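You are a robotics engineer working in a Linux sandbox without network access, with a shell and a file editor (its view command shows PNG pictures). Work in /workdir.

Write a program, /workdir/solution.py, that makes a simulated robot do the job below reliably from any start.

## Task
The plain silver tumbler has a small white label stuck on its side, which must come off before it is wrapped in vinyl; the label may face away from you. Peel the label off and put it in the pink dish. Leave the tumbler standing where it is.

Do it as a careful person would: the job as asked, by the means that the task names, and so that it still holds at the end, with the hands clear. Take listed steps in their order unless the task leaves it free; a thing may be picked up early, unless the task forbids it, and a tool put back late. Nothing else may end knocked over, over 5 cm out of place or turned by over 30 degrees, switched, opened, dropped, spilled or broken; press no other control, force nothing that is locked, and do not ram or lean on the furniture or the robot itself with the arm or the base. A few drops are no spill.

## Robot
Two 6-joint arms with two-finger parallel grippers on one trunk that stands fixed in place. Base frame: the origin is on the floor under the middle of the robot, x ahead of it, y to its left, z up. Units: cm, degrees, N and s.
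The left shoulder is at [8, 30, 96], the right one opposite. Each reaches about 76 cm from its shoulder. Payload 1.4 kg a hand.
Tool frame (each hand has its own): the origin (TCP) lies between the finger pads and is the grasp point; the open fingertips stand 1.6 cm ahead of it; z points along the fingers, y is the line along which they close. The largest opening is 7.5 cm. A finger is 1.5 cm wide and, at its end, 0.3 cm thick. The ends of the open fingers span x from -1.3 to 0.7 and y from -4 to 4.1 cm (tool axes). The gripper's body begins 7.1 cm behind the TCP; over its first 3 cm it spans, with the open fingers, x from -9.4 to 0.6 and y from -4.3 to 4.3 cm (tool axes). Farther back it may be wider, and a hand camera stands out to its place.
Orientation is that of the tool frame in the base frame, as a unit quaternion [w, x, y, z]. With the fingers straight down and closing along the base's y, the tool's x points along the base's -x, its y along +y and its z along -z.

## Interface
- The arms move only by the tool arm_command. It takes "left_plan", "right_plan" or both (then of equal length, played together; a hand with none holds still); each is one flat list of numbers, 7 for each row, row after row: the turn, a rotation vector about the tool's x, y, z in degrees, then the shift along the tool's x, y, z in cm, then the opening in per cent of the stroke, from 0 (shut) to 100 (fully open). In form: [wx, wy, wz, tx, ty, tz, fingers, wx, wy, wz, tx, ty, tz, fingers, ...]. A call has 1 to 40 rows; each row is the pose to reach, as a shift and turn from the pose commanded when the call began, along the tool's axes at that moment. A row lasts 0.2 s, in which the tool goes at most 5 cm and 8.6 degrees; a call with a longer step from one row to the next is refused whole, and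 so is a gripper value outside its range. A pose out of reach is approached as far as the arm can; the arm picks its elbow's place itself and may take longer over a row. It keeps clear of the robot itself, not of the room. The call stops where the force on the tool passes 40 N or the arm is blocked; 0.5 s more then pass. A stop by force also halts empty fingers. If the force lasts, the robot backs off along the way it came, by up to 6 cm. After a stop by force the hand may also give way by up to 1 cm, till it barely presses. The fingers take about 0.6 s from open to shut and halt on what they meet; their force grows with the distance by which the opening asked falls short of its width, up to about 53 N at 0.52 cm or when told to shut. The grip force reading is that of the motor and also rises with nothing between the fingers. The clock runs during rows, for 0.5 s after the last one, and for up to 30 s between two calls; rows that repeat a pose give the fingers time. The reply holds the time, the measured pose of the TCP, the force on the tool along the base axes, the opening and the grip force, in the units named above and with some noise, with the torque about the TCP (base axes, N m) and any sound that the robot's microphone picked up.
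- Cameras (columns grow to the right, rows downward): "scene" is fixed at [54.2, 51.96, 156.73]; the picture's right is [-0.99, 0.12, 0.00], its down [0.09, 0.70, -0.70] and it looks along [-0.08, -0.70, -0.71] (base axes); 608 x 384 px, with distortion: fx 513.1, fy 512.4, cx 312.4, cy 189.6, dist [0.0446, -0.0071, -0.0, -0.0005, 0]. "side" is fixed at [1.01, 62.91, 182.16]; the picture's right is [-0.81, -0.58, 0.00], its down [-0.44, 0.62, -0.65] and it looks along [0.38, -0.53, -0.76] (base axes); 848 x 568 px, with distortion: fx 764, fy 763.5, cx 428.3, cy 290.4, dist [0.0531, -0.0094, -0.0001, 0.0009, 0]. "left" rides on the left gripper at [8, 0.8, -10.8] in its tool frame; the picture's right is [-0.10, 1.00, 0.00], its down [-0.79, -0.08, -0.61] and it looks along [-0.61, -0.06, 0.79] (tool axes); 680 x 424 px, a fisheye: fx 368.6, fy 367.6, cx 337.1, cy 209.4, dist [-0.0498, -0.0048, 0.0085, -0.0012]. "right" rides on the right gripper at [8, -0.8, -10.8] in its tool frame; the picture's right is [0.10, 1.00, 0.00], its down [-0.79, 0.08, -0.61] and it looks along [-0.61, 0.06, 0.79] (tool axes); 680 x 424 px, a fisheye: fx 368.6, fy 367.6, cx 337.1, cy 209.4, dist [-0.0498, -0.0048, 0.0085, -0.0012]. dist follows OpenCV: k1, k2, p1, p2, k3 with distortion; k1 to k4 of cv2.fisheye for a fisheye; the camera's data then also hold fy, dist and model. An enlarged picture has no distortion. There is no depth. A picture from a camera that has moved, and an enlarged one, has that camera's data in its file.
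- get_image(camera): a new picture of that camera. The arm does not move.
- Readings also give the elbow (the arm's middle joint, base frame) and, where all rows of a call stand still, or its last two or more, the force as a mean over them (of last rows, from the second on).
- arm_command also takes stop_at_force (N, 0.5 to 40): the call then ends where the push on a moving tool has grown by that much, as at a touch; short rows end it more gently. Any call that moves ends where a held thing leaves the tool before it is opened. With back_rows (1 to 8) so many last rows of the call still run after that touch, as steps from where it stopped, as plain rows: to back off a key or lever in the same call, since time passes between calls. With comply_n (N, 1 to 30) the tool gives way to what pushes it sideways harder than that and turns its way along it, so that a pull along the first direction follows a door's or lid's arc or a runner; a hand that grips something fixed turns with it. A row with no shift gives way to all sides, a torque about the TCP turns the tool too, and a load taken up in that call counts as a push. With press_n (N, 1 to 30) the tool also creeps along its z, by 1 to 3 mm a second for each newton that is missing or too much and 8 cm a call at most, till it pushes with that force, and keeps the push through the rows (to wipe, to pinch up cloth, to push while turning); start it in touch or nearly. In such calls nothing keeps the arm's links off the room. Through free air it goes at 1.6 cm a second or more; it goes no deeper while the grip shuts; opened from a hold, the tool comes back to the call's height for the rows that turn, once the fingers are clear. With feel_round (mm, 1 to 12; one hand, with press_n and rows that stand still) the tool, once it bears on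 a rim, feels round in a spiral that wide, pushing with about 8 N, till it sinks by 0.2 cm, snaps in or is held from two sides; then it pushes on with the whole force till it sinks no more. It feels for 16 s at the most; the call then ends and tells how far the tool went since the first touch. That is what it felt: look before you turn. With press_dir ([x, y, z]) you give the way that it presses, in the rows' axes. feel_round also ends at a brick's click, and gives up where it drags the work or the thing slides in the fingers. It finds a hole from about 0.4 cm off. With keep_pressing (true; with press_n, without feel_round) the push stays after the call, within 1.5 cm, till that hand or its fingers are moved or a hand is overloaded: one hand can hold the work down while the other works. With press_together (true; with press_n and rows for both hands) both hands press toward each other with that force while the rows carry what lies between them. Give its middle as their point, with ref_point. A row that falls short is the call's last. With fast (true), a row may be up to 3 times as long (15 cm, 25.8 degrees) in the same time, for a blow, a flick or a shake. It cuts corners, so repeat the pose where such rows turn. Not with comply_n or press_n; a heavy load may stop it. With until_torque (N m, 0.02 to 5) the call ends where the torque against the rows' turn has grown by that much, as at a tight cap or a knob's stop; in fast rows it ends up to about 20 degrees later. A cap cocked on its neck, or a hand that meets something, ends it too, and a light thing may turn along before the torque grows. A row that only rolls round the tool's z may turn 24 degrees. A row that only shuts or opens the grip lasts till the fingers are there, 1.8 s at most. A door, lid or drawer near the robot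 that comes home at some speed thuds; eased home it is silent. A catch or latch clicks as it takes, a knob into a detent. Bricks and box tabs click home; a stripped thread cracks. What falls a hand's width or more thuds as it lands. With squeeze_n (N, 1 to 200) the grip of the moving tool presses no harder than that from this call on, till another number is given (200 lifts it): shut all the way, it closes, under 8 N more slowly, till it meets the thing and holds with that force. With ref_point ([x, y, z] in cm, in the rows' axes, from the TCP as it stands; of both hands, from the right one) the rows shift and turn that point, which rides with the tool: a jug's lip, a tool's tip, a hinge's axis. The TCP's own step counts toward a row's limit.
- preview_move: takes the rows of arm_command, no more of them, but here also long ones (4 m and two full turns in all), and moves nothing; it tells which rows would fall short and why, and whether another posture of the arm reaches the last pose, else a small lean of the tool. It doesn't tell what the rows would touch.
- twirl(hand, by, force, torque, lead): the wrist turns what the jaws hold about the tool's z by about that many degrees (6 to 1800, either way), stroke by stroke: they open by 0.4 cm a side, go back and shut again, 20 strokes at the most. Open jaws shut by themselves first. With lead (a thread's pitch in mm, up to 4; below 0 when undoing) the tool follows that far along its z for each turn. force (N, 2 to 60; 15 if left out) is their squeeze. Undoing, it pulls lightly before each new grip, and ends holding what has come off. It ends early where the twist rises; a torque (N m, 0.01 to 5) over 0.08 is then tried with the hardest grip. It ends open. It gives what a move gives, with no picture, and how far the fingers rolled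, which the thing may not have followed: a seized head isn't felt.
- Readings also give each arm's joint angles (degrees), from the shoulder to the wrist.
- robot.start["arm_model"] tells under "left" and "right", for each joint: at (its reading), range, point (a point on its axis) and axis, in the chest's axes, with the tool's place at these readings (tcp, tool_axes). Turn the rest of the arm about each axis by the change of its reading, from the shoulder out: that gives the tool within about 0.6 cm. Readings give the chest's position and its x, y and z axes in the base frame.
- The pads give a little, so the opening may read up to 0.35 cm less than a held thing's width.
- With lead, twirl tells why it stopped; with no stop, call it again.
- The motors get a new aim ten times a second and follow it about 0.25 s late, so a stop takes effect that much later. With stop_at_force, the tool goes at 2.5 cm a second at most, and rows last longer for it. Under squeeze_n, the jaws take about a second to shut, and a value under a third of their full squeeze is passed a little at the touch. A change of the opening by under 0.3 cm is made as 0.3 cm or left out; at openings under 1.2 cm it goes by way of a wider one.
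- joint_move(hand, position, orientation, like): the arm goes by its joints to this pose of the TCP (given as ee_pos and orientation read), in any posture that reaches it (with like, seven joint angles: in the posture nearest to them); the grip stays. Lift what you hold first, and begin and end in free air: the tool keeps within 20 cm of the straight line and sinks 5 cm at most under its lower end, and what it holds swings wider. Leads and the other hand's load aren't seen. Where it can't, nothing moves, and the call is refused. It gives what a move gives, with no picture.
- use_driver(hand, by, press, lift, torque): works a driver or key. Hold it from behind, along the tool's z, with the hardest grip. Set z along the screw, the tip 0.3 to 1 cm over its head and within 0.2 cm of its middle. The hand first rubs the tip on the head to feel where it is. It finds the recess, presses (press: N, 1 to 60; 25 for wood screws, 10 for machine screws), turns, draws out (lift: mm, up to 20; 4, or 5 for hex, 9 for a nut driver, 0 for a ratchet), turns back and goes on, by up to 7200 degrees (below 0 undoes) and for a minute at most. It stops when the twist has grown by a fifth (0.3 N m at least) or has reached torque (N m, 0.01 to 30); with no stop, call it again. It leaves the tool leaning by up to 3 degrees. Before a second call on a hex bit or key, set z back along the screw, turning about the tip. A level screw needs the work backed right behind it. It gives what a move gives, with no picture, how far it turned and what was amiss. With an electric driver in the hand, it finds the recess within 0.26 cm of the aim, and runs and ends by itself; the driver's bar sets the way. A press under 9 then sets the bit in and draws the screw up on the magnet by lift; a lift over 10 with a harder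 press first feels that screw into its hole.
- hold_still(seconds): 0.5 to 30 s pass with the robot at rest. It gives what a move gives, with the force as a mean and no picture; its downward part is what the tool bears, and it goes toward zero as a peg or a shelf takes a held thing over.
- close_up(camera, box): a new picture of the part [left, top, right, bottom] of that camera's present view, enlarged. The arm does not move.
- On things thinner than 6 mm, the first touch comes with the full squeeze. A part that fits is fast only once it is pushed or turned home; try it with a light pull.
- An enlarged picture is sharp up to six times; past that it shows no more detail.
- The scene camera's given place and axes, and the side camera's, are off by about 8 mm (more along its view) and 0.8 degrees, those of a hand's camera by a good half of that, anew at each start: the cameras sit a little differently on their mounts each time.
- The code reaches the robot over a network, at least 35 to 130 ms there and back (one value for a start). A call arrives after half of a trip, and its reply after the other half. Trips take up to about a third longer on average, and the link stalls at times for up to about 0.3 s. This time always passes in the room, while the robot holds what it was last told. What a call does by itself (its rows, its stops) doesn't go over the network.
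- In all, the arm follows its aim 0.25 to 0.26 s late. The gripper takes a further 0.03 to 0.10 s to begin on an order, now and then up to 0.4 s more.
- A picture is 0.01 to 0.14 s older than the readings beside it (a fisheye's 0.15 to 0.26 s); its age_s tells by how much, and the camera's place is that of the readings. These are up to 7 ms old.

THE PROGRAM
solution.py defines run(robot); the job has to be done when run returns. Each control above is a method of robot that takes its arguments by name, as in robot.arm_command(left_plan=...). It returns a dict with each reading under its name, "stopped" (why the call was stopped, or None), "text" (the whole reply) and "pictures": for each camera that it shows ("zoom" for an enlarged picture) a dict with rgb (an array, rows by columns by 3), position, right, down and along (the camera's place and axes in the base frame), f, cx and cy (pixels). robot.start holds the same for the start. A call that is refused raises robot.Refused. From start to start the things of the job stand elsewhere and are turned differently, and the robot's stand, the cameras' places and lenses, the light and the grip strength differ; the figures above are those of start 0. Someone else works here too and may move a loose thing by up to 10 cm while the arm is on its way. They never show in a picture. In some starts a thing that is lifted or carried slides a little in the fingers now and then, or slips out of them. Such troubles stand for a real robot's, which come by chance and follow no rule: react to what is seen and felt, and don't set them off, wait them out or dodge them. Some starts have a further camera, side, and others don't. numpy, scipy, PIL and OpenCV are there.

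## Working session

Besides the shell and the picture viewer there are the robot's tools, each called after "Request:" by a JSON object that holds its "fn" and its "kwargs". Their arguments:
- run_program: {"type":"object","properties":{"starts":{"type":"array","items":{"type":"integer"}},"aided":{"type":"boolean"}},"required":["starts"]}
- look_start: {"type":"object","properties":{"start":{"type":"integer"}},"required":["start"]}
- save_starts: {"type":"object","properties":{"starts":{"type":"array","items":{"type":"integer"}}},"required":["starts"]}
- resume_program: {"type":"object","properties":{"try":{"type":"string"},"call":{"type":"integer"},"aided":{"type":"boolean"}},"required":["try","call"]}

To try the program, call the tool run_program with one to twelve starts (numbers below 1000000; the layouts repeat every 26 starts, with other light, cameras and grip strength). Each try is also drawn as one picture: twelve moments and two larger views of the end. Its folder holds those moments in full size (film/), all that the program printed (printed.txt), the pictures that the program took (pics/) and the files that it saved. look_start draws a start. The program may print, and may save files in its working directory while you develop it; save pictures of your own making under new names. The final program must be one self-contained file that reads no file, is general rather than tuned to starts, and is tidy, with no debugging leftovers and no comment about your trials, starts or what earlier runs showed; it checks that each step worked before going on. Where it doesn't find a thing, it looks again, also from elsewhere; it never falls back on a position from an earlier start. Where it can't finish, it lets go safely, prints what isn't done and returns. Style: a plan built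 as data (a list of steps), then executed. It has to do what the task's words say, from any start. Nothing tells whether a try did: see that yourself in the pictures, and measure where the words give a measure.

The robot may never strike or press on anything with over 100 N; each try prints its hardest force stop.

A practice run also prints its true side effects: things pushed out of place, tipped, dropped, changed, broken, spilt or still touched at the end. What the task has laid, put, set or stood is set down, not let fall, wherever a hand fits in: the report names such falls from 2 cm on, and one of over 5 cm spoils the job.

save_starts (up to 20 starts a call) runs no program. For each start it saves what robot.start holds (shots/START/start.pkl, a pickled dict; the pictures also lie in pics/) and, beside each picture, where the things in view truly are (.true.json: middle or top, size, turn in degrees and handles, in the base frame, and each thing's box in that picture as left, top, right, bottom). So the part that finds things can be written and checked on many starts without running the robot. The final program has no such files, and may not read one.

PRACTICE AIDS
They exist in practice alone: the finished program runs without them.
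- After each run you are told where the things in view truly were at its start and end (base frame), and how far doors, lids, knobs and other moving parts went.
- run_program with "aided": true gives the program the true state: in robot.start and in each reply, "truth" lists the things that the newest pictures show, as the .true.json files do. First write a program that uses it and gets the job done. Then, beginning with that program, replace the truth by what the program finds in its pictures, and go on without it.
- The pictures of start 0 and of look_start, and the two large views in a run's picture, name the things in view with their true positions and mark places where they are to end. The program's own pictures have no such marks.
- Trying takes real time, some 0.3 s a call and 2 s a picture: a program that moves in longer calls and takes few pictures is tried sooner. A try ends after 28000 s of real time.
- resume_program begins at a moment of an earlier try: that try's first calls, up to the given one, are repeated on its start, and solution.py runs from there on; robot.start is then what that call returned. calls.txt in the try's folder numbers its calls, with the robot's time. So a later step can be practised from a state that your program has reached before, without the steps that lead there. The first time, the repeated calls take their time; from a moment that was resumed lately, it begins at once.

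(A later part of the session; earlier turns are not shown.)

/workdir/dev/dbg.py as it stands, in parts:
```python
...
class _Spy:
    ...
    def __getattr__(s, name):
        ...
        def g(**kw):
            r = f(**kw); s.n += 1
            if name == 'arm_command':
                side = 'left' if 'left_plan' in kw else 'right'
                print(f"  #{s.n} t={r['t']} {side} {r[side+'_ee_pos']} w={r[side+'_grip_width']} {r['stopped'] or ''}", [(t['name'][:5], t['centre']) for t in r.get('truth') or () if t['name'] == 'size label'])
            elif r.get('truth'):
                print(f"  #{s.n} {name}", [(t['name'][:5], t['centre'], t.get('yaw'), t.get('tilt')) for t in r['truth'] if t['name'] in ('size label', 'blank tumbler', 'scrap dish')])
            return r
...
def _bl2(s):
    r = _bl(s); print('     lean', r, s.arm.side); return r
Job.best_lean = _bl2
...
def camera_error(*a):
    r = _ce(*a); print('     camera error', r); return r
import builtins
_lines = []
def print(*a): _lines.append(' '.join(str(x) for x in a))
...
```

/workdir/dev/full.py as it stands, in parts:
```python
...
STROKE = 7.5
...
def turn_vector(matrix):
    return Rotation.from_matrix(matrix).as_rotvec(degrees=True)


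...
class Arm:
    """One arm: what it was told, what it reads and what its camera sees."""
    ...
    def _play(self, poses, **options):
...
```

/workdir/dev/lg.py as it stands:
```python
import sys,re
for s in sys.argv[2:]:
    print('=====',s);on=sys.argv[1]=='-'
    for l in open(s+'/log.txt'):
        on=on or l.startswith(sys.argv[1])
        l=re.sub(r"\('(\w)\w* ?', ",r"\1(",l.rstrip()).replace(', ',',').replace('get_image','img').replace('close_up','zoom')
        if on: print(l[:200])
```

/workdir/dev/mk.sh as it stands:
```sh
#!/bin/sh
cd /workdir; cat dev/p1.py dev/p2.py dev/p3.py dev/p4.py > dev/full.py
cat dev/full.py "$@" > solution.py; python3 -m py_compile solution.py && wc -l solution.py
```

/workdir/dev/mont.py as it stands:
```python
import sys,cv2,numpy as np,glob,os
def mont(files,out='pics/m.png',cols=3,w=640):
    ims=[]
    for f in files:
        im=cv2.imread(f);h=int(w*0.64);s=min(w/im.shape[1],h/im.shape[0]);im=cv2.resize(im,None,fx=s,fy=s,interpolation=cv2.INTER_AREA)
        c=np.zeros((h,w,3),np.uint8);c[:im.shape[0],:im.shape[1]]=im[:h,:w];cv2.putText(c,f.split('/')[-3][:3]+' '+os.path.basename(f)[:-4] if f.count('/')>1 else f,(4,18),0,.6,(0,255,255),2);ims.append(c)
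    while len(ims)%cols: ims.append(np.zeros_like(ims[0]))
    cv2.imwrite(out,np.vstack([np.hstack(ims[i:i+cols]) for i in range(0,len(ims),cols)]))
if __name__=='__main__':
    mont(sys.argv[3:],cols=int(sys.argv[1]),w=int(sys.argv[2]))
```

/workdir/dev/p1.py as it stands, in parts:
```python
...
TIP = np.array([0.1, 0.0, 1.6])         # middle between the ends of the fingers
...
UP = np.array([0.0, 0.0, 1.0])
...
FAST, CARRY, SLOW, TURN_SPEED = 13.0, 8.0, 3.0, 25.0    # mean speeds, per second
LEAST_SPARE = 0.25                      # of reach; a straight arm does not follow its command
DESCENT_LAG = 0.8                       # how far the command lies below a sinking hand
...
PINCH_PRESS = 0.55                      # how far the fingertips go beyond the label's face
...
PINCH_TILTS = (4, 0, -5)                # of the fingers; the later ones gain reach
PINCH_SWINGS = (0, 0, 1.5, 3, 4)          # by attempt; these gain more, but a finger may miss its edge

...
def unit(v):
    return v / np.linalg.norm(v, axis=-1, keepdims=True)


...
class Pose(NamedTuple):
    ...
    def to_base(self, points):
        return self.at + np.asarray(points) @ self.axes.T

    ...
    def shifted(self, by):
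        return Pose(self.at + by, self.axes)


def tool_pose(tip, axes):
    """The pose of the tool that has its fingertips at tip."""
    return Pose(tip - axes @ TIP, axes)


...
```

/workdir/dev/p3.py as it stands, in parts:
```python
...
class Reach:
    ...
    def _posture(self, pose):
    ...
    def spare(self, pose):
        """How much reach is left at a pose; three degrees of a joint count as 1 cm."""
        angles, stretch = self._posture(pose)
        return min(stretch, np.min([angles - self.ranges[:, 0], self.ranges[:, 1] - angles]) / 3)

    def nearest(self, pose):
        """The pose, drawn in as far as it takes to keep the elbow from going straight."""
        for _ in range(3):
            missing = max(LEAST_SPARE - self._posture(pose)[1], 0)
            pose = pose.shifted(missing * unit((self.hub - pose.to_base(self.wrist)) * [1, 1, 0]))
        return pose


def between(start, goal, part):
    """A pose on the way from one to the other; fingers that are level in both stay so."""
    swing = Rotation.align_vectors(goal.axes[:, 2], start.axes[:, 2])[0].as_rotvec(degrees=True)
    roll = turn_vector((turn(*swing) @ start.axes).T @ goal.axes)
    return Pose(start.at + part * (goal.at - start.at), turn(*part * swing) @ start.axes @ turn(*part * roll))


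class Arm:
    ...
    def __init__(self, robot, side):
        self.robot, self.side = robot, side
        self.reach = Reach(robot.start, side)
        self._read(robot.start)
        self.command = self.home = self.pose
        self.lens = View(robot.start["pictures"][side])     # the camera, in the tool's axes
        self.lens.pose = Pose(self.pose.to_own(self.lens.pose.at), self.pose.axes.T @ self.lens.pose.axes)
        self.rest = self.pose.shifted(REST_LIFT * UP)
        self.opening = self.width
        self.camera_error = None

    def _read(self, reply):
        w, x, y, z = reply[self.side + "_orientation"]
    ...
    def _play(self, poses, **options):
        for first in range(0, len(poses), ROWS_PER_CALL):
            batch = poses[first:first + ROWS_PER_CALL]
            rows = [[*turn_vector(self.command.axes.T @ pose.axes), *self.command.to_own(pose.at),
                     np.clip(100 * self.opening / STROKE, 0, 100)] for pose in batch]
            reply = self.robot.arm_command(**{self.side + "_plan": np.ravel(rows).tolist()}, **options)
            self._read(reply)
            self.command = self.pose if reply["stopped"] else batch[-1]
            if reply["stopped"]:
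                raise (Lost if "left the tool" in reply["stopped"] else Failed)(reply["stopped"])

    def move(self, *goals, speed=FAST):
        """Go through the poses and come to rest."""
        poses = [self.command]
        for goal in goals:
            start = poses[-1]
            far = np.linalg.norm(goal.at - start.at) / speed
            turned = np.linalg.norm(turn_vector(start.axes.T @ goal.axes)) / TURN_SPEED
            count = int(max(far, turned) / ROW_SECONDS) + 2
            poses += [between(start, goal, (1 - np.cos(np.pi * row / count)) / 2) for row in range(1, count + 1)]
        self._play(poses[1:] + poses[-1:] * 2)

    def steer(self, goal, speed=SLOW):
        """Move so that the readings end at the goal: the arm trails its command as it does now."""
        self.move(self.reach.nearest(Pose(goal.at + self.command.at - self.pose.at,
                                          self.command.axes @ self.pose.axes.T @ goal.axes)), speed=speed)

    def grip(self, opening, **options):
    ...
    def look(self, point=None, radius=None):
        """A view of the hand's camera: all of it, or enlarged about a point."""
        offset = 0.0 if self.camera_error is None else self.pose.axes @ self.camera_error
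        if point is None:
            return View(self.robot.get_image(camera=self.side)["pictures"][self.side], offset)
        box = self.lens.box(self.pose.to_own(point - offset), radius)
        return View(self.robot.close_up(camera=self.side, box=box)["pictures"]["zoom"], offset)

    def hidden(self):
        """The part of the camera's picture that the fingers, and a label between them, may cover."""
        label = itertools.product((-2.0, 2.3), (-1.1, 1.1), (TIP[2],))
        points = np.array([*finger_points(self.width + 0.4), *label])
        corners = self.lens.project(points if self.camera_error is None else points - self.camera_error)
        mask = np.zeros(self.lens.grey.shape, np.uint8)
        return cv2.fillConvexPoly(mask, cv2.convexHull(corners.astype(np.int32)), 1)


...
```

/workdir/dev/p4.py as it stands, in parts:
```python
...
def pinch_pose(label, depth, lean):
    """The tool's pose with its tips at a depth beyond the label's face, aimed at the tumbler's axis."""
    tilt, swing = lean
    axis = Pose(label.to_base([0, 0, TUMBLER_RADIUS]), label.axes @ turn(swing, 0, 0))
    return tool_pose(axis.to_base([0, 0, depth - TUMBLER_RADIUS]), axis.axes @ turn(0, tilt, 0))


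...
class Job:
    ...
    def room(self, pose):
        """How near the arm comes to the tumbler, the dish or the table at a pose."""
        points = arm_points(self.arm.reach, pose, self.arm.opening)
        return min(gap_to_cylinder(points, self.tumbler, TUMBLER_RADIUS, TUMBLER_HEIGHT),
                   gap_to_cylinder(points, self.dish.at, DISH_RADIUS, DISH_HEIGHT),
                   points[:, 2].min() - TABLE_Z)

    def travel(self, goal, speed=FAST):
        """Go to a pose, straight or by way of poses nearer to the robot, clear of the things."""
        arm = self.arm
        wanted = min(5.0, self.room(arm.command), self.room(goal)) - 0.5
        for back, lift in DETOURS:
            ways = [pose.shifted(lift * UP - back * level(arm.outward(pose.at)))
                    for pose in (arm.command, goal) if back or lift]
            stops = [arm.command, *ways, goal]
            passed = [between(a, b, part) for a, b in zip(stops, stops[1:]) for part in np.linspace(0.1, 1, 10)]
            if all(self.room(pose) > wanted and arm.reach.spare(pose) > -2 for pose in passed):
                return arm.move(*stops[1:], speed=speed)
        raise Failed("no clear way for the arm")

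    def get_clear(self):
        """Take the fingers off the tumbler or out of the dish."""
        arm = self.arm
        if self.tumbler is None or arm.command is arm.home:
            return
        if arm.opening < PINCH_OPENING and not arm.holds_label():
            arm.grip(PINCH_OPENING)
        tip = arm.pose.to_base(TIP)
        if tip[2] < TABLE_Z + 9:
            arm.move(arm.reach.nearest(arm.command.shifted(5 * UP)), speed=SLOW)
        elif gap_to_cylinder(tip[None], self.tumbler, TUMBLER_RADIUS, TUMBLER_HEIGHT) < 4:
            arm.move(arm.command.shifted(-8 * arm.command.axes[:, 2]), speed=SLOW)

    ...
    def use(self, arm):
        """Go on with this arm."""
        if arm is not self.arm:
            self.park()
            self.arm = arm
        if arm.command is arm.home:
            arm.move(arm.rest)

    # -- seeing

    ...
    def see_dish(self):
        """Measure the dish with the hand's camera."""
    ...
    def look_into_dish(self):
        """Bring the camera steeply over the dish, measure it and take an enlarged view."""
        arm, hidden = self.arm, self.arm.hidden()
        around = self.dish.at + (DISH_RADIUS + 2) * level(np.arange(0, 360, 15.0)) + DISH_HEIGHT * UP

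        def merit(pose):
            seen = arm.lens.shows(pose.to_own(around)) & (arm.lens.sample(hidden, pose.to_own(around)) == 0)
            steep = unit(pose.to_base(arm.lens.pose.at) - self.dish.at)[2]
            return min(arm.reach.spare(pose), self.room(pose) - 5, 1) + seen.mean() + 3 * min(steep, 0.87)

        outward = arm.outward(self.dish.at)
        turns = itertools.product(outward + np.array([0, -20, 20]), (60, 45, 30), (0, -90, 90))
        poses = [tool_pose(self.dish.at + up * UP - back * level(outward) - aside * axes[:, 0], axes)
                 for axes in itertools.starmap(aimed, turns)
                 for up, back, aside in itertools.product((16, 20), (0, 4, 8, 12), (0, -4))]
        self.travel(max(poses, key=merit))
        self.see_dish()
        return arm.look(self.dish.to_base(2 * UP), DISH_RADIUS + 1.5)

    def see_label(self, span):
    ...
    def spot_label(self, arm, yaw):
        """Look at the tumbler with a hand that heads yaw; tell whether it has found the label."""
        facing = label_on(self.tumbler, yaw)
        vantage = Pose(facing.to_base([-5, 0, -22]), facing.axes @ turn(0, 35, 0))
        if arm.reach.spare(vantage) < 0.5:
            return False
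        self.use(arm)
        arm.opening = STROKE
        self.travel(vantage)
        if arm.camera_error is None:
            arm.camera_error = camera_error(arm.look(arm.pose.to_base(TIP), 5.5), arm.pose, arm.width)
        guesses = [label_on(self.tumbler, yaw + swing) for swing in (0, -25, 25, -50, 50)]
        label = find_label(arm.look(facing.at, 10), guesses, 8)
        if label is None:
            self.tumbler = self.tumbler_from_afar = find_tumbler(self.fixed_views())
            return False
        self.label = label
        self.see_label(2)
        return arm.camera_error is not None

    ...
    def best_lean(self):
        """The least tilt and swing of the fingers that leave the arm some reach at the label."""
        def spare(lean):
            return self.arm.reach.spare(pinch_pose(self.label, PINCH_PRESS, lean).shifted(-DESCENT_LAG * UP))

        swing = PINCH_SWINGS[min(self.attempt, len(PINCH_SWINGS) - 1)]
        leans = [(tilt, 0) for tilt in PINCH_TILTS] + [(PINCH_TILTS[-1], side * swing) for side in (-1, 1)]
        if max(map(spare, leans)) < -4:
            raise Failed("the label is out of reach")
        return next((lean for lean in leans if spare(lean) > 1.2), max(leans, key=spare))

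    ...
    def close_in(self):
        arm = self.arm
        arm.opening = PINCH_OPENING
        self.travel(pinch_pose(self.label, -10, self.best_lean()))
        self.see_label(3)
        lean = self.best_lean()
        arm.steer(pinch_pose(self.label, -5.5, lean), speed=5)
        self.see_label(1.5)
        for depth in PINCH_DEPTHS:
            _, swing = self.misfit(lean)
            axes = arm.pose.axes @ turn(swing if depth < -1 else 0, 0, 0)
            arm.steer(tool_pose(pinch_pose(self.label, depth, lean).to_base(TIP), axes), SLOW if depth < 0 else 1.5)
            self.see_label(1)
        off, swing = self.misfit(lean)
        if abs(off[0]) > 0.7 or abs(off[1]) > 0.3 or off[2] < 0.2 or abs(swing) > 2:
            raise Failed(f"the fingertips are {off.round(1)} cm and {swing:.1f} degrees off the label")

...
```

```bash
cd /workdir && python3 - <<'E'
import re
p=open('dev/p3.py').read()
p=p.replace('''    def nearest(self, pose):
        """The pose, drawn in as far as it takes to keep the elbow from going straight."""
        for _ in range(3):
            missing = max(LEAST_SPARE - self._posture(pose)[1], 0)
            pose = pose.shifted(missing * unit((self.hub - pose.to_base(self.wrist)) * [1, 1, 0]))
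        return pose
''','''    def nearest(self, pose, way=None):
        """The pose, drawn in (along a way, if given) as far as keeps the elbow from going straight."""
        if way is None:
            way = unit((self.hub - pose.to_base(self.wrist)) * [1, 1, 0])
        for _ in range(4):
            pose = pose.shifted(max(LEAST_SPARE - self._posture(pose)[1], 0) * way)
        return pose
''')
p=p.replace('''    def steer(self, goal, speed=SLOW):
        """Move so that the readings end at the goal: the arm trails its command as it does now."""
        self.move(self.reach.nearest(Pose(goal.at + self.command.at - self.pose.at,
                                          self.command.axes @ self.pose.axes.T @ goal.axes)), speed=speed)
''','''    def steer(self, goal, speed=SLOW, short_way=None):
        """Move so that the readings end at the goal: the arm trails its command as it does now."""
        command = Pose(goal.at + self.command.at - self.pose.at, self.command.axes @ self.pose.axes.T @ goal.axes)
        self.move(self.reach.nearest(command, short_way), speed=speed)
''')
open('dev/p3.py','w').write(p)
p=open('dev/p4.py').read()
p=p.replace('''            arm.steer(tool_pose(pinch_pose(self.label, depth, lean).to_base(TIP), axes), SLOW if depth < 0 else 1.5)
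''','''            arm.steer(tool_pose(pinch_pose(self.label, depth, lean).to_base(TIP), axes),
                      speed=SLOW if depth < 0 else SLOW / 2, short_way=-self.label.axes[:, 2])
''')
p=p.replace('''        leans = [(tilt, 0) for tilt in PINCH_TILTS] + [(PINCH_TILTS[-1], side * swing) for side in (-1, 1)]
''','''        leans = [(tilt, 0) for tilt in PINCH_TILTS]
        leans += [(PINCH_TILTS[-1], part * swing) for part in (-0.5, 0.5, -1, 1)]
''')
open('dev/p4.py','w').write(p)
p=open('dev/p1.py').read()
p=p.replace("PINCH_SWINGS = (0, 0, 1.5, 3, 4)          # by attempt; these gain more, but a finger may miss its edge","PINCH_SWINGS = (1.8, 2.2, 2.8, 3.5)     # by attempt; these gain more, but a finger may miss its edge")
open('dev/p1.py','w').write(p)
p=open('dev/dbg.py').read()
p=p.replace("print('     lean', r, s.arm.side); return r","print('     lean', r, s.arm.side, 'spare %.2f' % s.arm.reach.spare(pinch_pose(s.label, PINCH_PRESS, r).shifted(-DESCENT_LAG * UP))); return r")
open('dev/dbg.py','w').write(p)
E
dev/mk.sh dev/dbg.py
```

```text
1100 solution.py
```

Request:
{"fn": "run_program", "kwargs": {"starts": [14,12,13,23], "aided": true}}

```text
start 14: the program ran to its end; ended at 86 s after 43 calls; force stops 0; side effects: size label was let fall 3 cm into its place; picture: runs/032_start14/film.png
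truly, at the start (base frame, cm): size label middle [73.3, 5.0, 95.0], turned -90.0 degrees; scrap dish middle [79.7, -12.1, 81.5], turned 161.0 degrees; vinyl wad middle [78.3, -11.6, 81.1], turned 161.0 degrees; blank tumbler middle [77.0, 5.0, 90.2], turned -180.0 degrees
truly, at the end (base frame, cm): size label middle [77.6, -12.4, 80.9], turned -154.0 degrees; scrap dish middle [79.7, -12.1, 81.5], turned 161.0 degrees
truly, parts that move: weeding pen button slides from 0 (shut) to 5 (open) mm: -0 at the start, -0 to -0 on the way, -0 at the end

start 12: the program ran to its end; ended at 80 s after 42 calls; force stops 0; side effects: none; picture: runs/032_start12/film.png
truly, at the start (base frame, cm): size label middle [73.3, 5.0, 95.0], turned -90.0 degrees; scrap dish middle [60.6, -19.1, 81.5], turned -44.0 degrees; vinyl wad middle [59.9, -18.3, 81.0], turned -44.0 degrees; vinyl wad middle [61.7, -20.1, 81.1], turned -44.0 degrees; blank tumbler middle [77.0, 5.0, 90.2], turned -180.0 degrees
truly, at the end (base frame, cm): size label middle [60.0, -19.7, 80.8], turned -37.0 degrees; scrap dish middle [60.6, -19.1, 81.5], turned -44.0 degrees; vinyl wad middle [59.6, -18.3, 81.0], turned -45.0 degrees; vinyl wad middle [61.7, -20.1, 81.1], turned -44.0 degrees; blank tumbler middle [77.1, 5.0, 90.2], turned -179.0 degrees

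start 13: the program ran to its end; ended at 88 s after 50 calls; force stops 0; side effects: size label was let fall 2 cm into its place; picture: runs/032_start13/film.png
truly, at the start (base frame, cm): size label middle [73.3, 5.0, 95.0], turned -90.0 degrees; scrap dish middle [69.3, -18.9, 81.5], turned -75.0 degrees; vinyl wad middle [69.7, -20.3, 81.1], turned -75.0 degrees; vinyl wad middle [69.1, -17.8, 81.0], turned -75.0 degrees
truly, at the end (base frame, cm): size label middle [67.5, -18.9, 80.4], turned -143.0 degrees; scrap dish middle [69.3, -18.9, 81.5], turned -75.0 degrees; vinyl wad middle [69.7, -20.3, 81.1], turned -75.0 degrees; vinyl wad middle [69.1, -17.8, 81.0], turned -75.0 degrees
truly, parts that move: weeding pen button slides from 0 (shut) to 5 (open) mm: -0 at the start, -0 to -0 on the way, -0 at the end

start 23: the program ran to its end; ended at 73 s after 42 calls; force stops 0; side effects: none; picture: runs/032_start23/film.png
truly, at the start (base frame, cm): size label middle [73.3, 5.0, 95.0], turned -90.0 degrees; scrap dish middle [71.3, -24.0, 81.5], turned 16.0 degrees; vinyl wad middle [70.2, -24.2, 81.0], turned 16.0 degrees; vinyl wad middle [72.7, -23.6, 81.1], turned 16.0 degrees; blank tumbler middle [77.0, 5.0, 90.2], turned -180.0 degrees
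truly, at the end (base frame, cm): size label middle [71.3, -23.5, 80.8], turned -169.0 degrees; scrap dish middle [71.3, -24.0, 81.5], turned 16.0 degrees; blank tumbler middle [77.1, 5.0, 90.2], turned -179.0 degrees; vinyl wad middle [70.2, -24.2, 81.0], turned 16.0 degrees; vinyl wad middle [72.8, -23.6, 81.1], turned 15.0 degrees
truly, parts that move: weeding pen button slides from 0 (shut) to 5 (open) mm: -0 at the start, -0 to -0 on the way, -0 at the end
```

```bash
cd /workdir && for s in 14 12 13 23; do echo == $s; grep -E "white|camera error|lean|label-tip|dish \[|trouble" runs/032_start$s/log.txt | cut -c1-170; done; python3 dev/lg.py 'carry' runs/032_start13 | cut -c1-170
```

```text
== 14
     dish [ 79.47 -11.84  78.65] tilt [0.46 2.07] tip [-5.8  -0.83 21.7 ] pitch 28 low 0.00 plan spare 2.4
     white 0.91
     camera error [ 0.04  0.32 -0.07]
     label-tip [-8.53  0.14 21.21] rot [ -1.67 -32.72  -0.46] at [73.57  4.93 93.1 ] spare 5.1
     lean (-5, -1.8) right spare 0.90
     label-tip [ 0.45  0.29 11.4 ] rot [ 1.58  4.37 -0.99] at [74.6   5.13 93.67] spare 9.7
     lean (-5, -1.8) right spare -0.09
     label-tip [ 0.98 -0.34  5.29] rot [ 1.97  5.97 -1.12] at [74.63  4.9  93.96] spare 4.8
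     label-tip [0.24 0.13 3.68] rot [ 1.76  5.98 -0.91] at [74.62  4.84 93.99] spare 3.7
     label-tip [ 0.21 -0.11  2.52] rot [ 1.97  5.96 -0.91] at [74.63  4.78 94.07] spare 2.5
     label-tip [0.03 0.06 0.88] rot [ 1.82  5.82 -0.67] at [74.67  4.69 94.14] spare 1.2
     label-tip [ 0.22  0.09 -0.34] rot [ 1.73  6.02 -0.83] at [74.69  4.69 94.19] spare 0.2
     dish [ 80.93 -12.72  78.48] tilt [-0.17  2.96] tip [-6.82  0.17 12.72] pitch -4 low 7.10 plan [-2.1  0. ] [14. 31. 75.] spare 7.9
     dish [ 79.5  -12.3   78.63] tilt [0.41 2.06] tip [-3.13 -0.89 20.26] pitch 28 low 4.40 plan [-2.1  0. ] [14. 31. 75.] spare 1.0
     white 3.93
== 12
     dish [ 60.44 -18.    79.43] tilt [0.47 1.05] tip [-0.39 -0.96 20.9 ] pitch 44 low 0.00 plan spare 9.6
     white 0.77
     camera error [0.77 0.15 0.11]
     label-tip [-7.96 -0.46 19.76] rot [  0.73 -34.23   0.25] at [73.53  4.57 94.56] spare 4.2
     lean (-5, -1.8) right spare 0.87
     label-tip [ 1.21  0.4  10.58] rot [1.27 5.52 0.63] at [73.9   4.94 94.44] spare 9.4
     lean (-5, -1.8) right spare 0.42
     label-tip [1.12 0.24 5.46] rot [ 1.66  6.1  -0.32] at [73.9   4.97 94.53] spare 5.3
     label-tip [0.   0.01 3.79] rot [2.12 5.55 0.07] at [73.96  4.96 94.6 ] spare 3.8
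     label-tip [0.41 0.04 2.34] rot [ 1.87  5.99 -0.1 ] at [73.94  4.98 94.62] spare 2.6
     label-tip [0.06 0.07 0.97] rot [1.83 5.76 0.01] at [74.02  4.99 94.67] spare 1.4
     label-tip [ 0.01  0.14 -0.33] rot [ 1.4   6.89 -0.16] at [74.23  5.   94.83] spare 0.2
     dish [ 61.15 -18.66  78.99] tilt [0.34 1.71] tip [-4.54 -0.6  12.93] pitch -3 low 7.06 plan [-0.7 -0.7] [ 12.  51. -75.] spare -0.0
     dish [ 60.29 -19.14  79.21] tilt [-0.91  1.54] tip [-0.35  4.11 19.13] pitch 59 low 3.63 plan [-0.7 -0.7] [ 12.  51. -75.] spare 3.1
     white 2.97
== 13
     dish [ 70.36 -17.52  81.27] tilt [ 4.68 -2.84] tip [ 0.61 -0.07 19.37] pitch 48 low 0.00 plan spare 1.5
     white 0.80
     camera error None
     label-tip [-9.92  0.68 16.55] rot [ -1.59 -37.     7.66] at [72.61  5.24 96.77] spare 4.2
     camera error None
     label-tip [-9.27 -1.25 18.29] rot [ 13.   -37.51  11.57] at [72.95  4.93 97.35] spare 8.0
     camera error [-0.42  0.36  0.31]
     label-tip [-8.97  1.43 19.15] rot [ 42.91 -35.83  18.  ] at [73.38  5.1  98.12] spare 6.0
     lean (-5, -1.8) right spare 0.76
     label-tip [1.5  0.48 9.04] rot [-0.62  3.58  1.58] at [72.45  5.4  97.63] spare 9.1
     lean (0, 0) right spare 1.33
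     label-tip [ 0.52 -0.65  5.91] rot [ 0.23  0.76 -0.15] at [72.71  4.94 97.4 ] spare 6.1
     label-tip [ 0.28 -0.2   3.87] rot [ 0.09  0.85 -0.25] at [72.75  4.83 97.4 ] spare 4.7
     label-tip [ 0.03 -0.08  2.24] rot [-0.01  0.79 -0.25] at [72.72  4.75 97.33] spare 3.5
     label-tip [ 0.   -0.01  0.96] rot [-0.03  0.72 -0.27] at [72.8   4.7  97.31] spare 2.5
     label-tip [ 0.16 -0.03 -0.36] rot [ 0.4   1.12 -0.3 ] at [73.07  4.83 97.32] spare 1.2
     dish [ 69.   -19.02  81.78] tilt [ 3.69 -3.29] tip [-2.29  0.91 11.86] pitch -3 low 6.73 plan [-0.7  0. ] [11. 51. 75.] spare 3.2
     dish [ 69.98 -17.5   80.87] tilt [ 4.81 -3.04] tip [-0.14 -0.22 16.01] pitch 50 low 3.01 plan [-0.7  0. ] [11. 51. 75.] spare 3.3
     white 3.94
== 23
     dish [ 71.87 -24.06  79.89] tilt [ 0.91 -1.  ] tip [-1.48  2.26 20.39] pitch 46 low 0.00 plan spare 1.8
     white 0.89
     camera error [-0.56  0.03 -0.02]
     label-tip [-9.01 -1.31 20.14] rot [  0.08 -35.41   0.66] at [73.28  5.21 95.2 ] spare 3.7
     lean (-5, -1.8) right spare 0.80
     label-tip [ 0.74 -0.15 10.39] rot [ 1.14  5.18 -0.12] at [73.43  4.94 95.42] spare 9.3
     lean (-5, -1.8) right spare 0.89
     label-tip [1.08 0.11 5.43] rot [ 2.    5.78 -0.43] at [73.45  4.92 95.48] spare 5.7
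     label-tip [0.39 0.05 3.67] rot [ 2.04  5.79 -0.38] at [73.45  4.88 95.47] spare 4.3
     label-tip [ 0.28 -0.06  2.22] rot [ 1.52  5.91 -0.47] at [73.4   4.85 95.48] spare 3.1
     label-tip [0.1  0.19 0.99] rot [ 1.38  5.78 -0.45] at [73.47  4.84 95.5 ] spare 2.1
     label-tip [-0.06  0.17 -0.33] rot [ 1.42  6.99 -0.84] at [73.72  4.97 95.63] spare 0.8
     dish [ 71.79 -24.33  79.85] tilt [-0.42 -0.69] tip [-4.47 -0.16 12.55] pitch -3 low 6.82 plan [-1.4  0. ] [ 5. 51. 75.] spare 4.3
     dish [ 71.65 -23.83  79.96] tilt [-0.   -0.58] tip [-0.82 -0.53 10.23] pitch 49 low 3.20 plan [-1.4  0. ] [ 5. 51. 75.] spare 2.1
     white 1.70
===== runs/032_start13
carry it to the dish
  #34 t=54.4 right [64.49,-19.26,93.36] w=1.55  [s([67.2,-18.1,91.5])]
  #35 img [s([67.2,-18.1,91.5],-69.0,93),s([69.3,-18.9,81.5],-75.0,0),b([77.1,5.0,90.2],-180.0,0)]
     dish [ 69.   -19.02  81.78] tilt [ 3.69 -3.29] tip [-2.29  0.91 11.86] pitch -3 low 6.73 plan [-0.7  0. ] [11. 51. 75.] spare 3.2
set it down in the dish
  #36 t=57.1 right [65.27,-20.26,90.55] w=1.55  [s([67.9,-19.1,88.6])]
  #37 img [s([67.9,-19.1,88.6],-87.0,88),s([69.3,-18.9,81.5],-75.0,0),b([77.1,5.0,90.2],-180.0,0)]
  #38 t=59.8 right [66.33,-19.89,87.72] w=1.55  [s([68.8,-18.9,85.6])]
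  #39 t=61.2 right [66.43,-19.95,88.1] w=1.55  [s([68.8,-18.9,85.9])]
  #40 t=63.5 right [66.31,-19.79,86.41] w=1.55  [s([67.9,-19.1,83.7])]
  #41 t=65.8 right [67.39,-19.6,87.33] w=1.55  [s([68.2,-19.0,84.7])]
  #42 t=67.9 right [67.16,-19.4,85.38] w=1.55  [s([67.9,-18.8,82.8])]
  #43 t=69.9 right [67.18,-19.38,85.35] w=2.16  [s([67.5,-18.9,80.4])]
  #44 t=73.0 right [67.05,-19.46,88.42] w=2.16  [s([67.5,-18.9,80.4])]
see that it lies in the dish
  #45 t=81.5 right [67.88,-19.16,97.92] w=2.16  [s([67.5,-18.9,80.4])]
  #46 img [s([67.5,-18.9,80.4],-143.0,0),s([69.3,-18.9,81.5],-75.0,0),b([77.1,5.0,90.2],-180.0,0)]
     dish [ 69.98 -17.5   80.87] tilt [ 4.81 -3.04] tip [-0.14 -0.22 16.01] pitch 50 low 3.01 plan [-0.7  0. ] [11. 51. 75.] spare 3.3
  #47 zoom [s([67.5,-18.9,80.4],-143.0,0),s([69.3,-18.9,81.5],-75.0,0),b([77.1,5.0,90.2],-180.0,0)]
     white 3.94
take the hand away
  #48 t=87.6 right [40.1,-29.74,100.16] w=2.16  [s([67.5,-18.9,80.4])]
see that the tumbler stands
  #49 img [s([67.5,-18.9,80.4],-143.0,0),s([69.3,-18.9,81.5],-75.0,0)]
  #50 img [s([67.5,-18.9,80.4],-143.0,0),s([69.3,-18.9,81.5],-75.0,0)]
Done: the label lies in the pink dish and the tumbler stands where it was.
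```

```bash
cd /workdir && python3 dev/lg.py 'carry' runs/032_start23 | cut -c1-170; ls runs/032_start23/pics runs/032_start13/pics | head -90; tail -12 runs/032_start23/calls.txt | cut -c1-200
```

```text
===== runs/032_start23
carry it to the dish
  #26 t=46.7 right [65.58,-24.64,92.27] w=1.54  [s([67.0,-23.9,92.1])]
  #27 img [s([67.0,-23.9,92.1],-82.0,89),s([71.3,-24.0,81.5],16.0,0),b([77.1,5.0,90.2],-179.0,0)]
     dish [ 71.79 -24.33  79.85] tilt [-0.42 -0.69] tip [-4.47 -0.16 12.55] pitch -3 low 6.82 plan [-1.4  0. ] [ 5. 51. 75.] spare 4.3
set it down in the dish
  #28 t=49.5 right [67.83,-24.65,88.63] w=1.54  [s([69.3,-23.9,88.3])]
  #29 img [s([69.3,-23.9,88.3],-100.0,84),s([71.3,-24.0,81.5],16.0,0),b([77.1,5.0,90.2],-179.0,0)]
  #30 t=51.8 right [68.73,-24.6,85.92] w=1.54  [s([70.1,-24.0,85.4])]
  #31 t=53.1 right [68.72,-24.63,86.25] w=1.54  [s([70.1,-24.0,85.6])]
  #32 t=55.3 right [68.54,-24.61,84.7] w=1.54  [s([69.6,-24.2,83.6])]
  #33 t=57.5 right [69.81,-24.49,85.9] w=1.54  [s([70.5,-24.2,84.5])]
  #34 t=59.4 right [69.49,-24.43,84.02] w=1.54  [s([70.2,-24.1,82.7])]
  #35 t=61.2 right [69.46,-24.45,83.91] w=2.16  [s([71.3,-23.5,80.8])]
  #36 t=64.2 right [69.13,-24.45,86.69] w=2.16  [s([71.3,-23.5,80.8])]
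see that it lies in the dish
  #37 t=67.9 right [69.74,-24.49,91.43] w=2.16  [s([71.3,-23.5,80.8])]
  #38 img [s([71.3,-23.5,80.8],-169.0,27),s([71.3,-24.0,81.5],16.0,0),b([77.1,5.0,90.2],-179.0,0)]
     dish [ 71.65 -23.83  79.96] tilt [-0.   -0.58] tip [-0.82 -0.53 10.23] pitch 49 low 3.20 plan [-1.4  0. ] [ 5. 51. 75.] spare 2.1
  #39 zoom [s([71.3,-23.5,80.8],-169.0,27),s([71.3,-24.0,81.5],16.0,0),b([77.1,5.0,90.2],-179.0,0)]
     white 1.70
take the hand away
  #40 t=72.5 right [56.67,-7.82,109.64] w=2.16  [s([71.3,-23.5,80.8])]
see that the tumbler stands
  #41 img [s([71.3,-23.5,80.8],-169.0,27),s([71.3,-24.0,81.5],16.0,0),b([77.1,5.0,90.2],-179.0,0)]
  #42 img [s([71.3,-23.5,80.8],-169.0,27),s([71.3,-24.0,81.5],16.0,0),b([77.1,5.0,90.2],-179.0,0)]
Done: the label lies in the pink dish and the tumbler stands where it was.
runs/032_start13/pics:
000_left.json
000_left.png
000_right.json
000_right.png
000_scene.json
000_scene.png
000_side.json
000_side.png
001_scene.json
001_scene.png
002_side.json
002_side.png
006_right.json
006_right.png
007_zoom.json
007_zoom.png
010_zoom.json
010_zoom.png
011_zoom.json
011_zoom.png
012_zoom.json
012_zoom.png
014_zoom.json
014_zoom.png
015_zoom.json
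015_zoom.png
016_zoom.json
016_zoom.png
019_zoom.json
019_zoom.png
020_zoom.json
020_zoom.png
021_zoom.json
021_zoom.png
024_zoom.json
024_zoom.png
026_zoom.json
026_zoom.png
028_zoom.json
028_zoom.png
031_zoom.json
031_zoom.png
033_zoom.json
033_zoom.png
036_zoom.json
036_zoom.png
043_right.json
043_right.png
045_right.json
045_right.png
058_right.json
058_right.png
059_zoom.json
059_zoom.png
062_scene.json
062_scene.png
063_side.json
063_side.png

runs/032_start23/pics:
000_left.json
000_left.png
000_right.json
000_right.png
000_scene.json
000_scene.png
000_side.json
000_side.png
001_scene.json
001_scene.png
002_side.json
002_side.png
006_right.json
006_right.png
007_zoom.json
007_zoom.png
010_zoom.json
010_zoom.png
011_zoom.json
011_zoom.png
012_zoom.json
012_zoom.png
014_zoom.json
014_zoom.png
017_zoom.json
017_zoom.png
019_zoom.json
019_zoom.png
021_zoom.json
31 53.1 s arm_command
32 55.3 s arm_command
33 57.5 s arm_command
34 59.4 s arm_command
35 61.2 s arm_command
36 64.2 s arm_command
37 67.9 s arm_command
38 68.0 s get_image
39 68.0 s close_up
40 72.5 s arm_command
41 72.5 s get_image
42 72.6 s get_image
```

```bash
cd /workdir && python3 - <<'E'
p=open('dev/dbg.py').read()
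p=p.replace("import builtins\n","""_play = Arm._play
def _play2(s, poses, **o):
    _play(s, poses, **o)
    d = s.command.at - s.pose.at; r = turn_vector(s.pose.axes.T @ s.command.axes)
    if np.linalg.norm(d) > 3 or np.linalg.norm(r) > 8:
        print('  trouble: DIVERGED', d, r, 'rows', len(poses), 'spare', np.array([s.reach.spare(p) for p in poses[::2]]))
        print(s.robot.text)
Arm._play = _play2
import builtins
""")
p=p.replace("r = f(**kw); s.n += 1","r = f(**kw); s.n += 1; s.text = r.get('text')")
open('dev/dbg.py','w').write(p)
E
dev/mk.sh dev/dbg.py
```

```text
1108 solution.py
```

Request:
{"fn": "run_program", "kwargs": {"starts": [23], "aided": true}}

```text
start 23: the program ran to its end; ended at 72 s after 42 calls; force stops 0; side effects: none; picture: runs/033_start23/film.png
truly, at the start (base frame, cm): size label middle [73.3, 5.0, 95.0], turned -90.0 degrees; scrap dish middle [71.3, -24.0, 81.5], turned 16.0 degrees; vinyl wad middle [70.2, -24.2, 81.0], turned 16.0 degrees; vinyl wad middle [72.7, -23.6, 81.1], turned 16.0 degrees; blank tumbler middle [77.0, 5.0, 90.2], turned -180.0 degrees
truly, at the end (base frame, cm): size label middle [69.6, -23.1, 81.0], turned -165.0 degrees; scrap dish middle [71.3, -24.0, 81.5], turned 16.0 degrees; blank tumbler middle [77.1, 4.9, 90.2], turned -178.0 degrees; vinyl wad middle [70.2, -24.2, 81.0], turned 16.0 degrees; vinyl wad middle [72.7, -23.6, 81.1], turned 16.0 degrees
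truly, parts that move: weeding pen button slides from 0 (shut) to 5 (open) mm: -0 at the start, -0 to -0 on the way, -0 at the end
  trouble: DIVERGED [1.06 0.19 6.04] [   2.74   -4.28 -112.06] rows 36 spare [ 2.61  2.41  2.04  1.52  0.91  0
  trouble: DIVERGED [-16.79 -22.58  -9.47] [ 70.38  -1.85 -77.97] rows 24 spare [2.3  2.44 2.62 2.76 2.85 3.02
```

```bash
cd /workdir && python3 dev/mont.py 3 500 runs/032_start13/pics/010_zoom.png runs/032_start13/pics/014_zoom.png runs/032_start13/pics/019_zoom.png runs/032_start23/pics/*_right.png
```

```text
(no output)
```

View /workdir/pics/m.png

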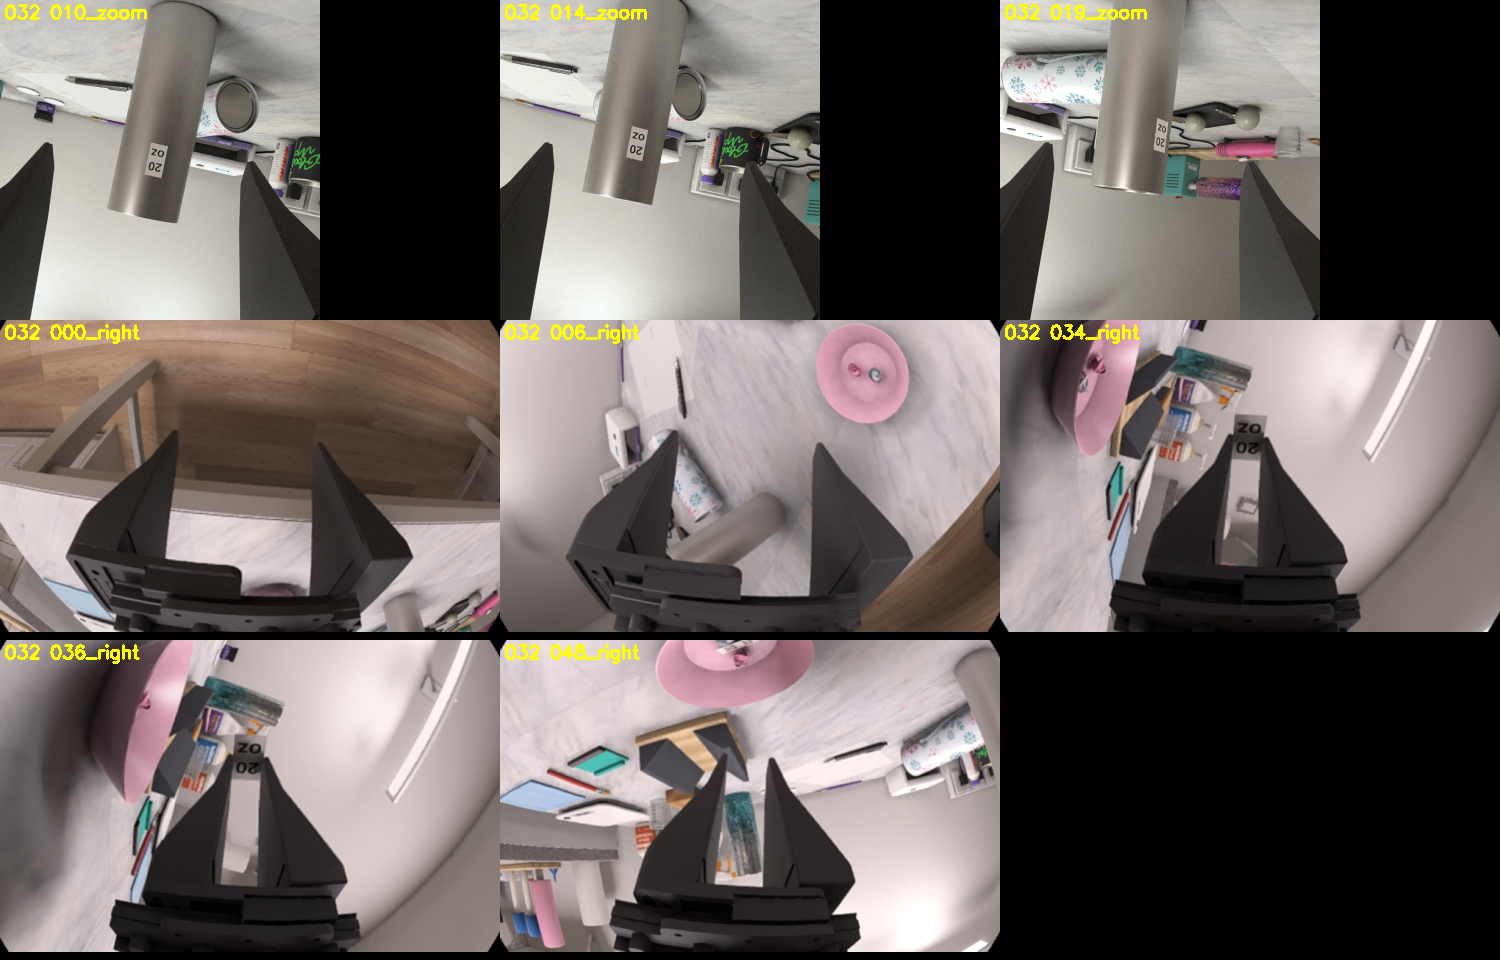

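```bash
cd /workdir && grep -A8 DIVERGED runs/033_start23/log.txt | cut -c1-900
```

```text
  trouble: DIVERGED [1.06 0.19 6.04] [   2.74   -4.28 -112.06] rows 36 spare [ 2.61  2.41  2.04  1.52  0.91  0.3  -0.23 -0.59 -0.72 -0.6  -0.26  0.24  0.79  1.33  1.78  2.1   2.26  2.28]
t: 67.7
left_ee_pos: [39.76, 29.95, 88.48]
left_orientation: [0.002, 0.005, 1.0, 0.004]
left_ft_force: [0.0, -0.1, 0.8]
left_torque: [0.02, 0.01, -0.01]
left_grip_width: 7.51
left_grip_force: 0.0
left_joint angles: [0.3, 26.7, 0.0, 93.4, 59.8, 90.4, -0.2]
--
  trouble: DIVERGED [-16.79 -22.58  -9.47] [ 70.38  -1.85 -77.97] rows 24 spare [2.3  2.44 2.62 2.76 2.85 3.02 3.37 3.11 1.8  0.95 0.54 0.49]
t: 72.2
left_ee_pos: [39.76, 29.95, 88.48]
left_orientation: [0.002, 0.005, 1.0, 0.004]
left_ft_force: [-0.4, -0.1, 0.3]
left_torque: [-0.04, 0.0, -0.02]
left_grip_width: 7.51
left_grip_force: 0.1
left_joint angles: [0.3, 26.7, 0.0, 93.4, 59.8, 90.4, -0.2]
```

```bash
cd /workdir && grep -A30 DIVERGED runs/033_start23/log.txt | cut -c1-700 | head -34; python3 - <<'E'
import pickle
s=pickle.load(open('/workdir/shots/23/start.pkl','rb'))
print(s['arm_model']['right']['range'], s['arm_model']['right']['at'])
E
```

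```text
  trouble: DIVERGED [1.06 0.19 6.04] [   2.74   -4.28 -112.06] rows 36 spare [ 2.61  2.41  2.04  1.52  0.91  0.3  -0.23 -0.59 -0.72 -0.6  -0.26  0.24  0.79  1.33  1.78  2.1   2.26  2.28]
t: 67.7
left_ee_pos: [39.76, 29.95, 88.48]
left_orientation: [0.002, 0.005, 1.0, 0.004]
left_ft_force: [0.0, -0.1, 0.8]
left_torque: [0.02, 0.01, -0.01]
left_grip_width: 7.51
left_grip_force: 0.0
left_joint angles: [0.3, 26.7, 0.0, 93.4, 59.8, 90.4, -0.2]
left_elbow: [19.8, 29.92, 119.6]
right_ee_pos: [69.36, -24.34, 91.05]
right_orientation: [0.338, 0.139, 0.927, 0.081]
right_ft_force: [-2.4, -0.7, -0.5]
right_torque: [0.02, -0.02, -0.05]
right_grip_width: 2.16
right_grip_force: 0.0
right_joint angles: [3.5, 69.7, 0.0, 18.5, 51.1, 89.1, 20.9]
right_elbow: [32.68, -28.4, 105.21]
right hand out of reach, approached as far as the arm can: row 14 (row 14: the arm is stretched; short by 0.5 cm and 7.0 degrees)
right joints allow a turn about the tool's z of: [10.0, -10.0]
chest position: [-0.0, -0.0, 96.0]
chest axes: [[1.0, 0.0, 0.0], [0.0, 1.0, 0.0], [0.0, 0.0, 1.0]]
  #38 get_image [('size ', [69.6, -23.1, 81.0], -165.0, 23), ('scrap', [71.3, -24.0, 81.5], 16.0, 0), ('blank', [77.1, 4.9, 90.2], -178.0, 0)]
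     dish [ 71.72 -23.82  79.95] tilt [ 0.08 -0.7 ] tip [-1.28 -0.39  9.84] pitch 50 low 2.79 plan [-1.4  0. ] [ 5. 51. 75.] spare 2.3
  #39 close_up [('size ', [69.6, -23.1, 81.0], -165.0, 23), ('scrap', [71.3, -24.0, 81.5], 16.0, 0), ('blank', [77.1, 4.9, 90.2], -178.0, 0)]
     white 4.03
take the hand away
  #40 t=72.2 right [56.57, -7.66, 109.9] w=2.16  [('size ', [69.6, -23.1, 81.0])]
  trouble: DIVERGED [-16.79 -22.58  -9.47] [ 70.38  -1.85 -77.97] rows 24 spare [2.3  2.44 2.62 2.76 2.85 3.02 3.37 3.11 1.8  0.95 0.54 0.49]
t: 72.2
left_ee_pos: [39.76, 29.95, 88.48]
left_orientation: [0.002, 0.005, 1.0, 0.004]
left_ft_force: [-0.4, -0.1, 0.3]
left_torque: [-0.04, 0.0, -0.02]
[[-148.0, 173.0], [-88.0, 118.0], [0.0, 0.0], [2.0, 175.0], [-88.0, 88.0], [2.0, 178.0], [-118.0, 118.0]] [-0.22, 26.81, 0.0, 93.29, 59.75, 90.35, -0.25]
```

```bash
cd /workdir && python3 - <<'E'
p=open('dev/p3.py').read()
p=p.replace('''        self.camera_error = None

    def _read''','''        self.camera_error, self.measures = None, []

    def _read''')
p=p.replace('''            self.command = self.pose if reply["stopped"] else batch[-1]
            if reply["stopped"]:
                raise (Lost if "left the tool" in reply["stopped"] else Failed)(reply["stopped"])
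''','''            self.command = batch[-1]
            stopped = reply["stopped"] or ("out of reach" in reply["text"] and "a pose was out of reach")
            if stopped:
                self.command = self.pose
                raise (Lost if "left the tool" in stopped else Failed)(stopped)
''')
p=p.replace('''            poses += [between(start, goal, (1 - np.cos(np.pi * row / count)) / 2) for row in range(1, count + 1)]
''','''            parts = (1 - np.cos(np.linspace(0, np.pi, count + 1)[1:])) / 2
            poses += [self.reach.nearest(between(start, goal, part)) for part in parts]
''')
p=p.replace('''    def hidden(self):''','''    def calibrate(self):
        """Measure by the open fingertips where the camera sits, until two measures agree."""
        if self.camera_error is None and self.opening > STROKE - 0.5:
            error = camera_error(self.look(self.pose.to_base(TIP), 5.5), self.pose, self.width)
            if error is not None:
                agreeing = [other for other in self.measures if np.linalg.norm(other - error) < 0.25]
                self.measures.append(error)
                if agreeing:
                    self.camera_error = np.mean([error, *agreeing], 0)

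    def hidden(self):''')
open('dev/p3.py','w').write(p)
p=open('dev/p4.py').read()
p=p.replace('''            passed = [between(a, b, part) for a, b in zip(stops, stops[1:]) for part in np.linspace(0.1, 1, 10)]
            if all(self.room(pose) > wanted and arm.reach.spare(pose) > -2 for pose in passed):
''','''            passed = (arm.reach.nearest(between(a, b, part))
                      for a, b in zip(stops, stops[1:]) for part in np.linspace(0.1, 1, 10))
            if all(self.room(pose) > wanted and arm.reach.spare(pose) > 0 for pose in passed):
''')
p=p.replace('''        if arm.command is arm.home:
            arm.move(arm.rest)
''','''        if arm.command is arm.home:
            arm.move(arm.rest)
            arm.calibrate()
''')
p=p.replace('''        self.travel(max(poses, key=merit))
        self.see_dish()
''','''        self.travel(max(poses, key=merit))
        arm.calibrate()
        self.see_dish()
''')
p=p.replace('''        if arm.camera_error is None:
            arm.camera_error = camera_error(arm.look(arm.pose.to_base(TIP), 5.5), arm.pose, arm.width)
''','''        arm.calibrate()
''')
p=p.replace("arm.move(arm.reach.nearest(arm.command.shifted(5 * UP)), speed=SLOW)","arm.move(arm.command.shifted(5 * UP), speed=SLOW)")
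open('dev/p4.py','w').write(p)
p=open('dev/dbg.py').read()
p=p.replace("import builtins\n","""_cal = Arm.calibrate
def _cal2(s):
    keep = s.camera_error
    if keep is not None and s.opening > 7:
        s.camera_error = None; camera_error(s.look(s.pose.to_base(TIP), 5.5), s.pose, s.width); s.camera_error = keep
    _cal(s)
Arm.calibrate = _cal2
import builtins
""")
open('dev/dbg.py','w').write(p)
E
dev/mk.sh dev/dbg.py; grep -n "nearest" dev/p*.py
```

```text
1130 solution.py
dev/p1.py:198:        return ndimage.map_coordinates(image, [pixels[..., 1], pixels[..., 0]], order=1, mode="nearest")
dev/p3.py:42:    def nearest(self, pose, way=None):
dev/p3.py:99:            poses += [self.reach.nearest(between(start, goal, part)) for part in parts]
dev/p3.py:105:        self.move(self.reach.nearest(command, short_way), speed=speed)
dev/p4.py:53:            passed = (arm.reach.nearest(between(a, b, part))
dev/p4.py:211:        """Choose the spot and the hand's turn that let the label go nearest to the dish's floor."""
dev/p4_old.py:96:        """Choose the spot and the hand's turn that let the label go nearest to the dish's floor."""
dev/p4_old.py:231:        arm.move(arm.reach.nearest(arm.command.shifted(5 * UP)), speed=SLOW)
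```

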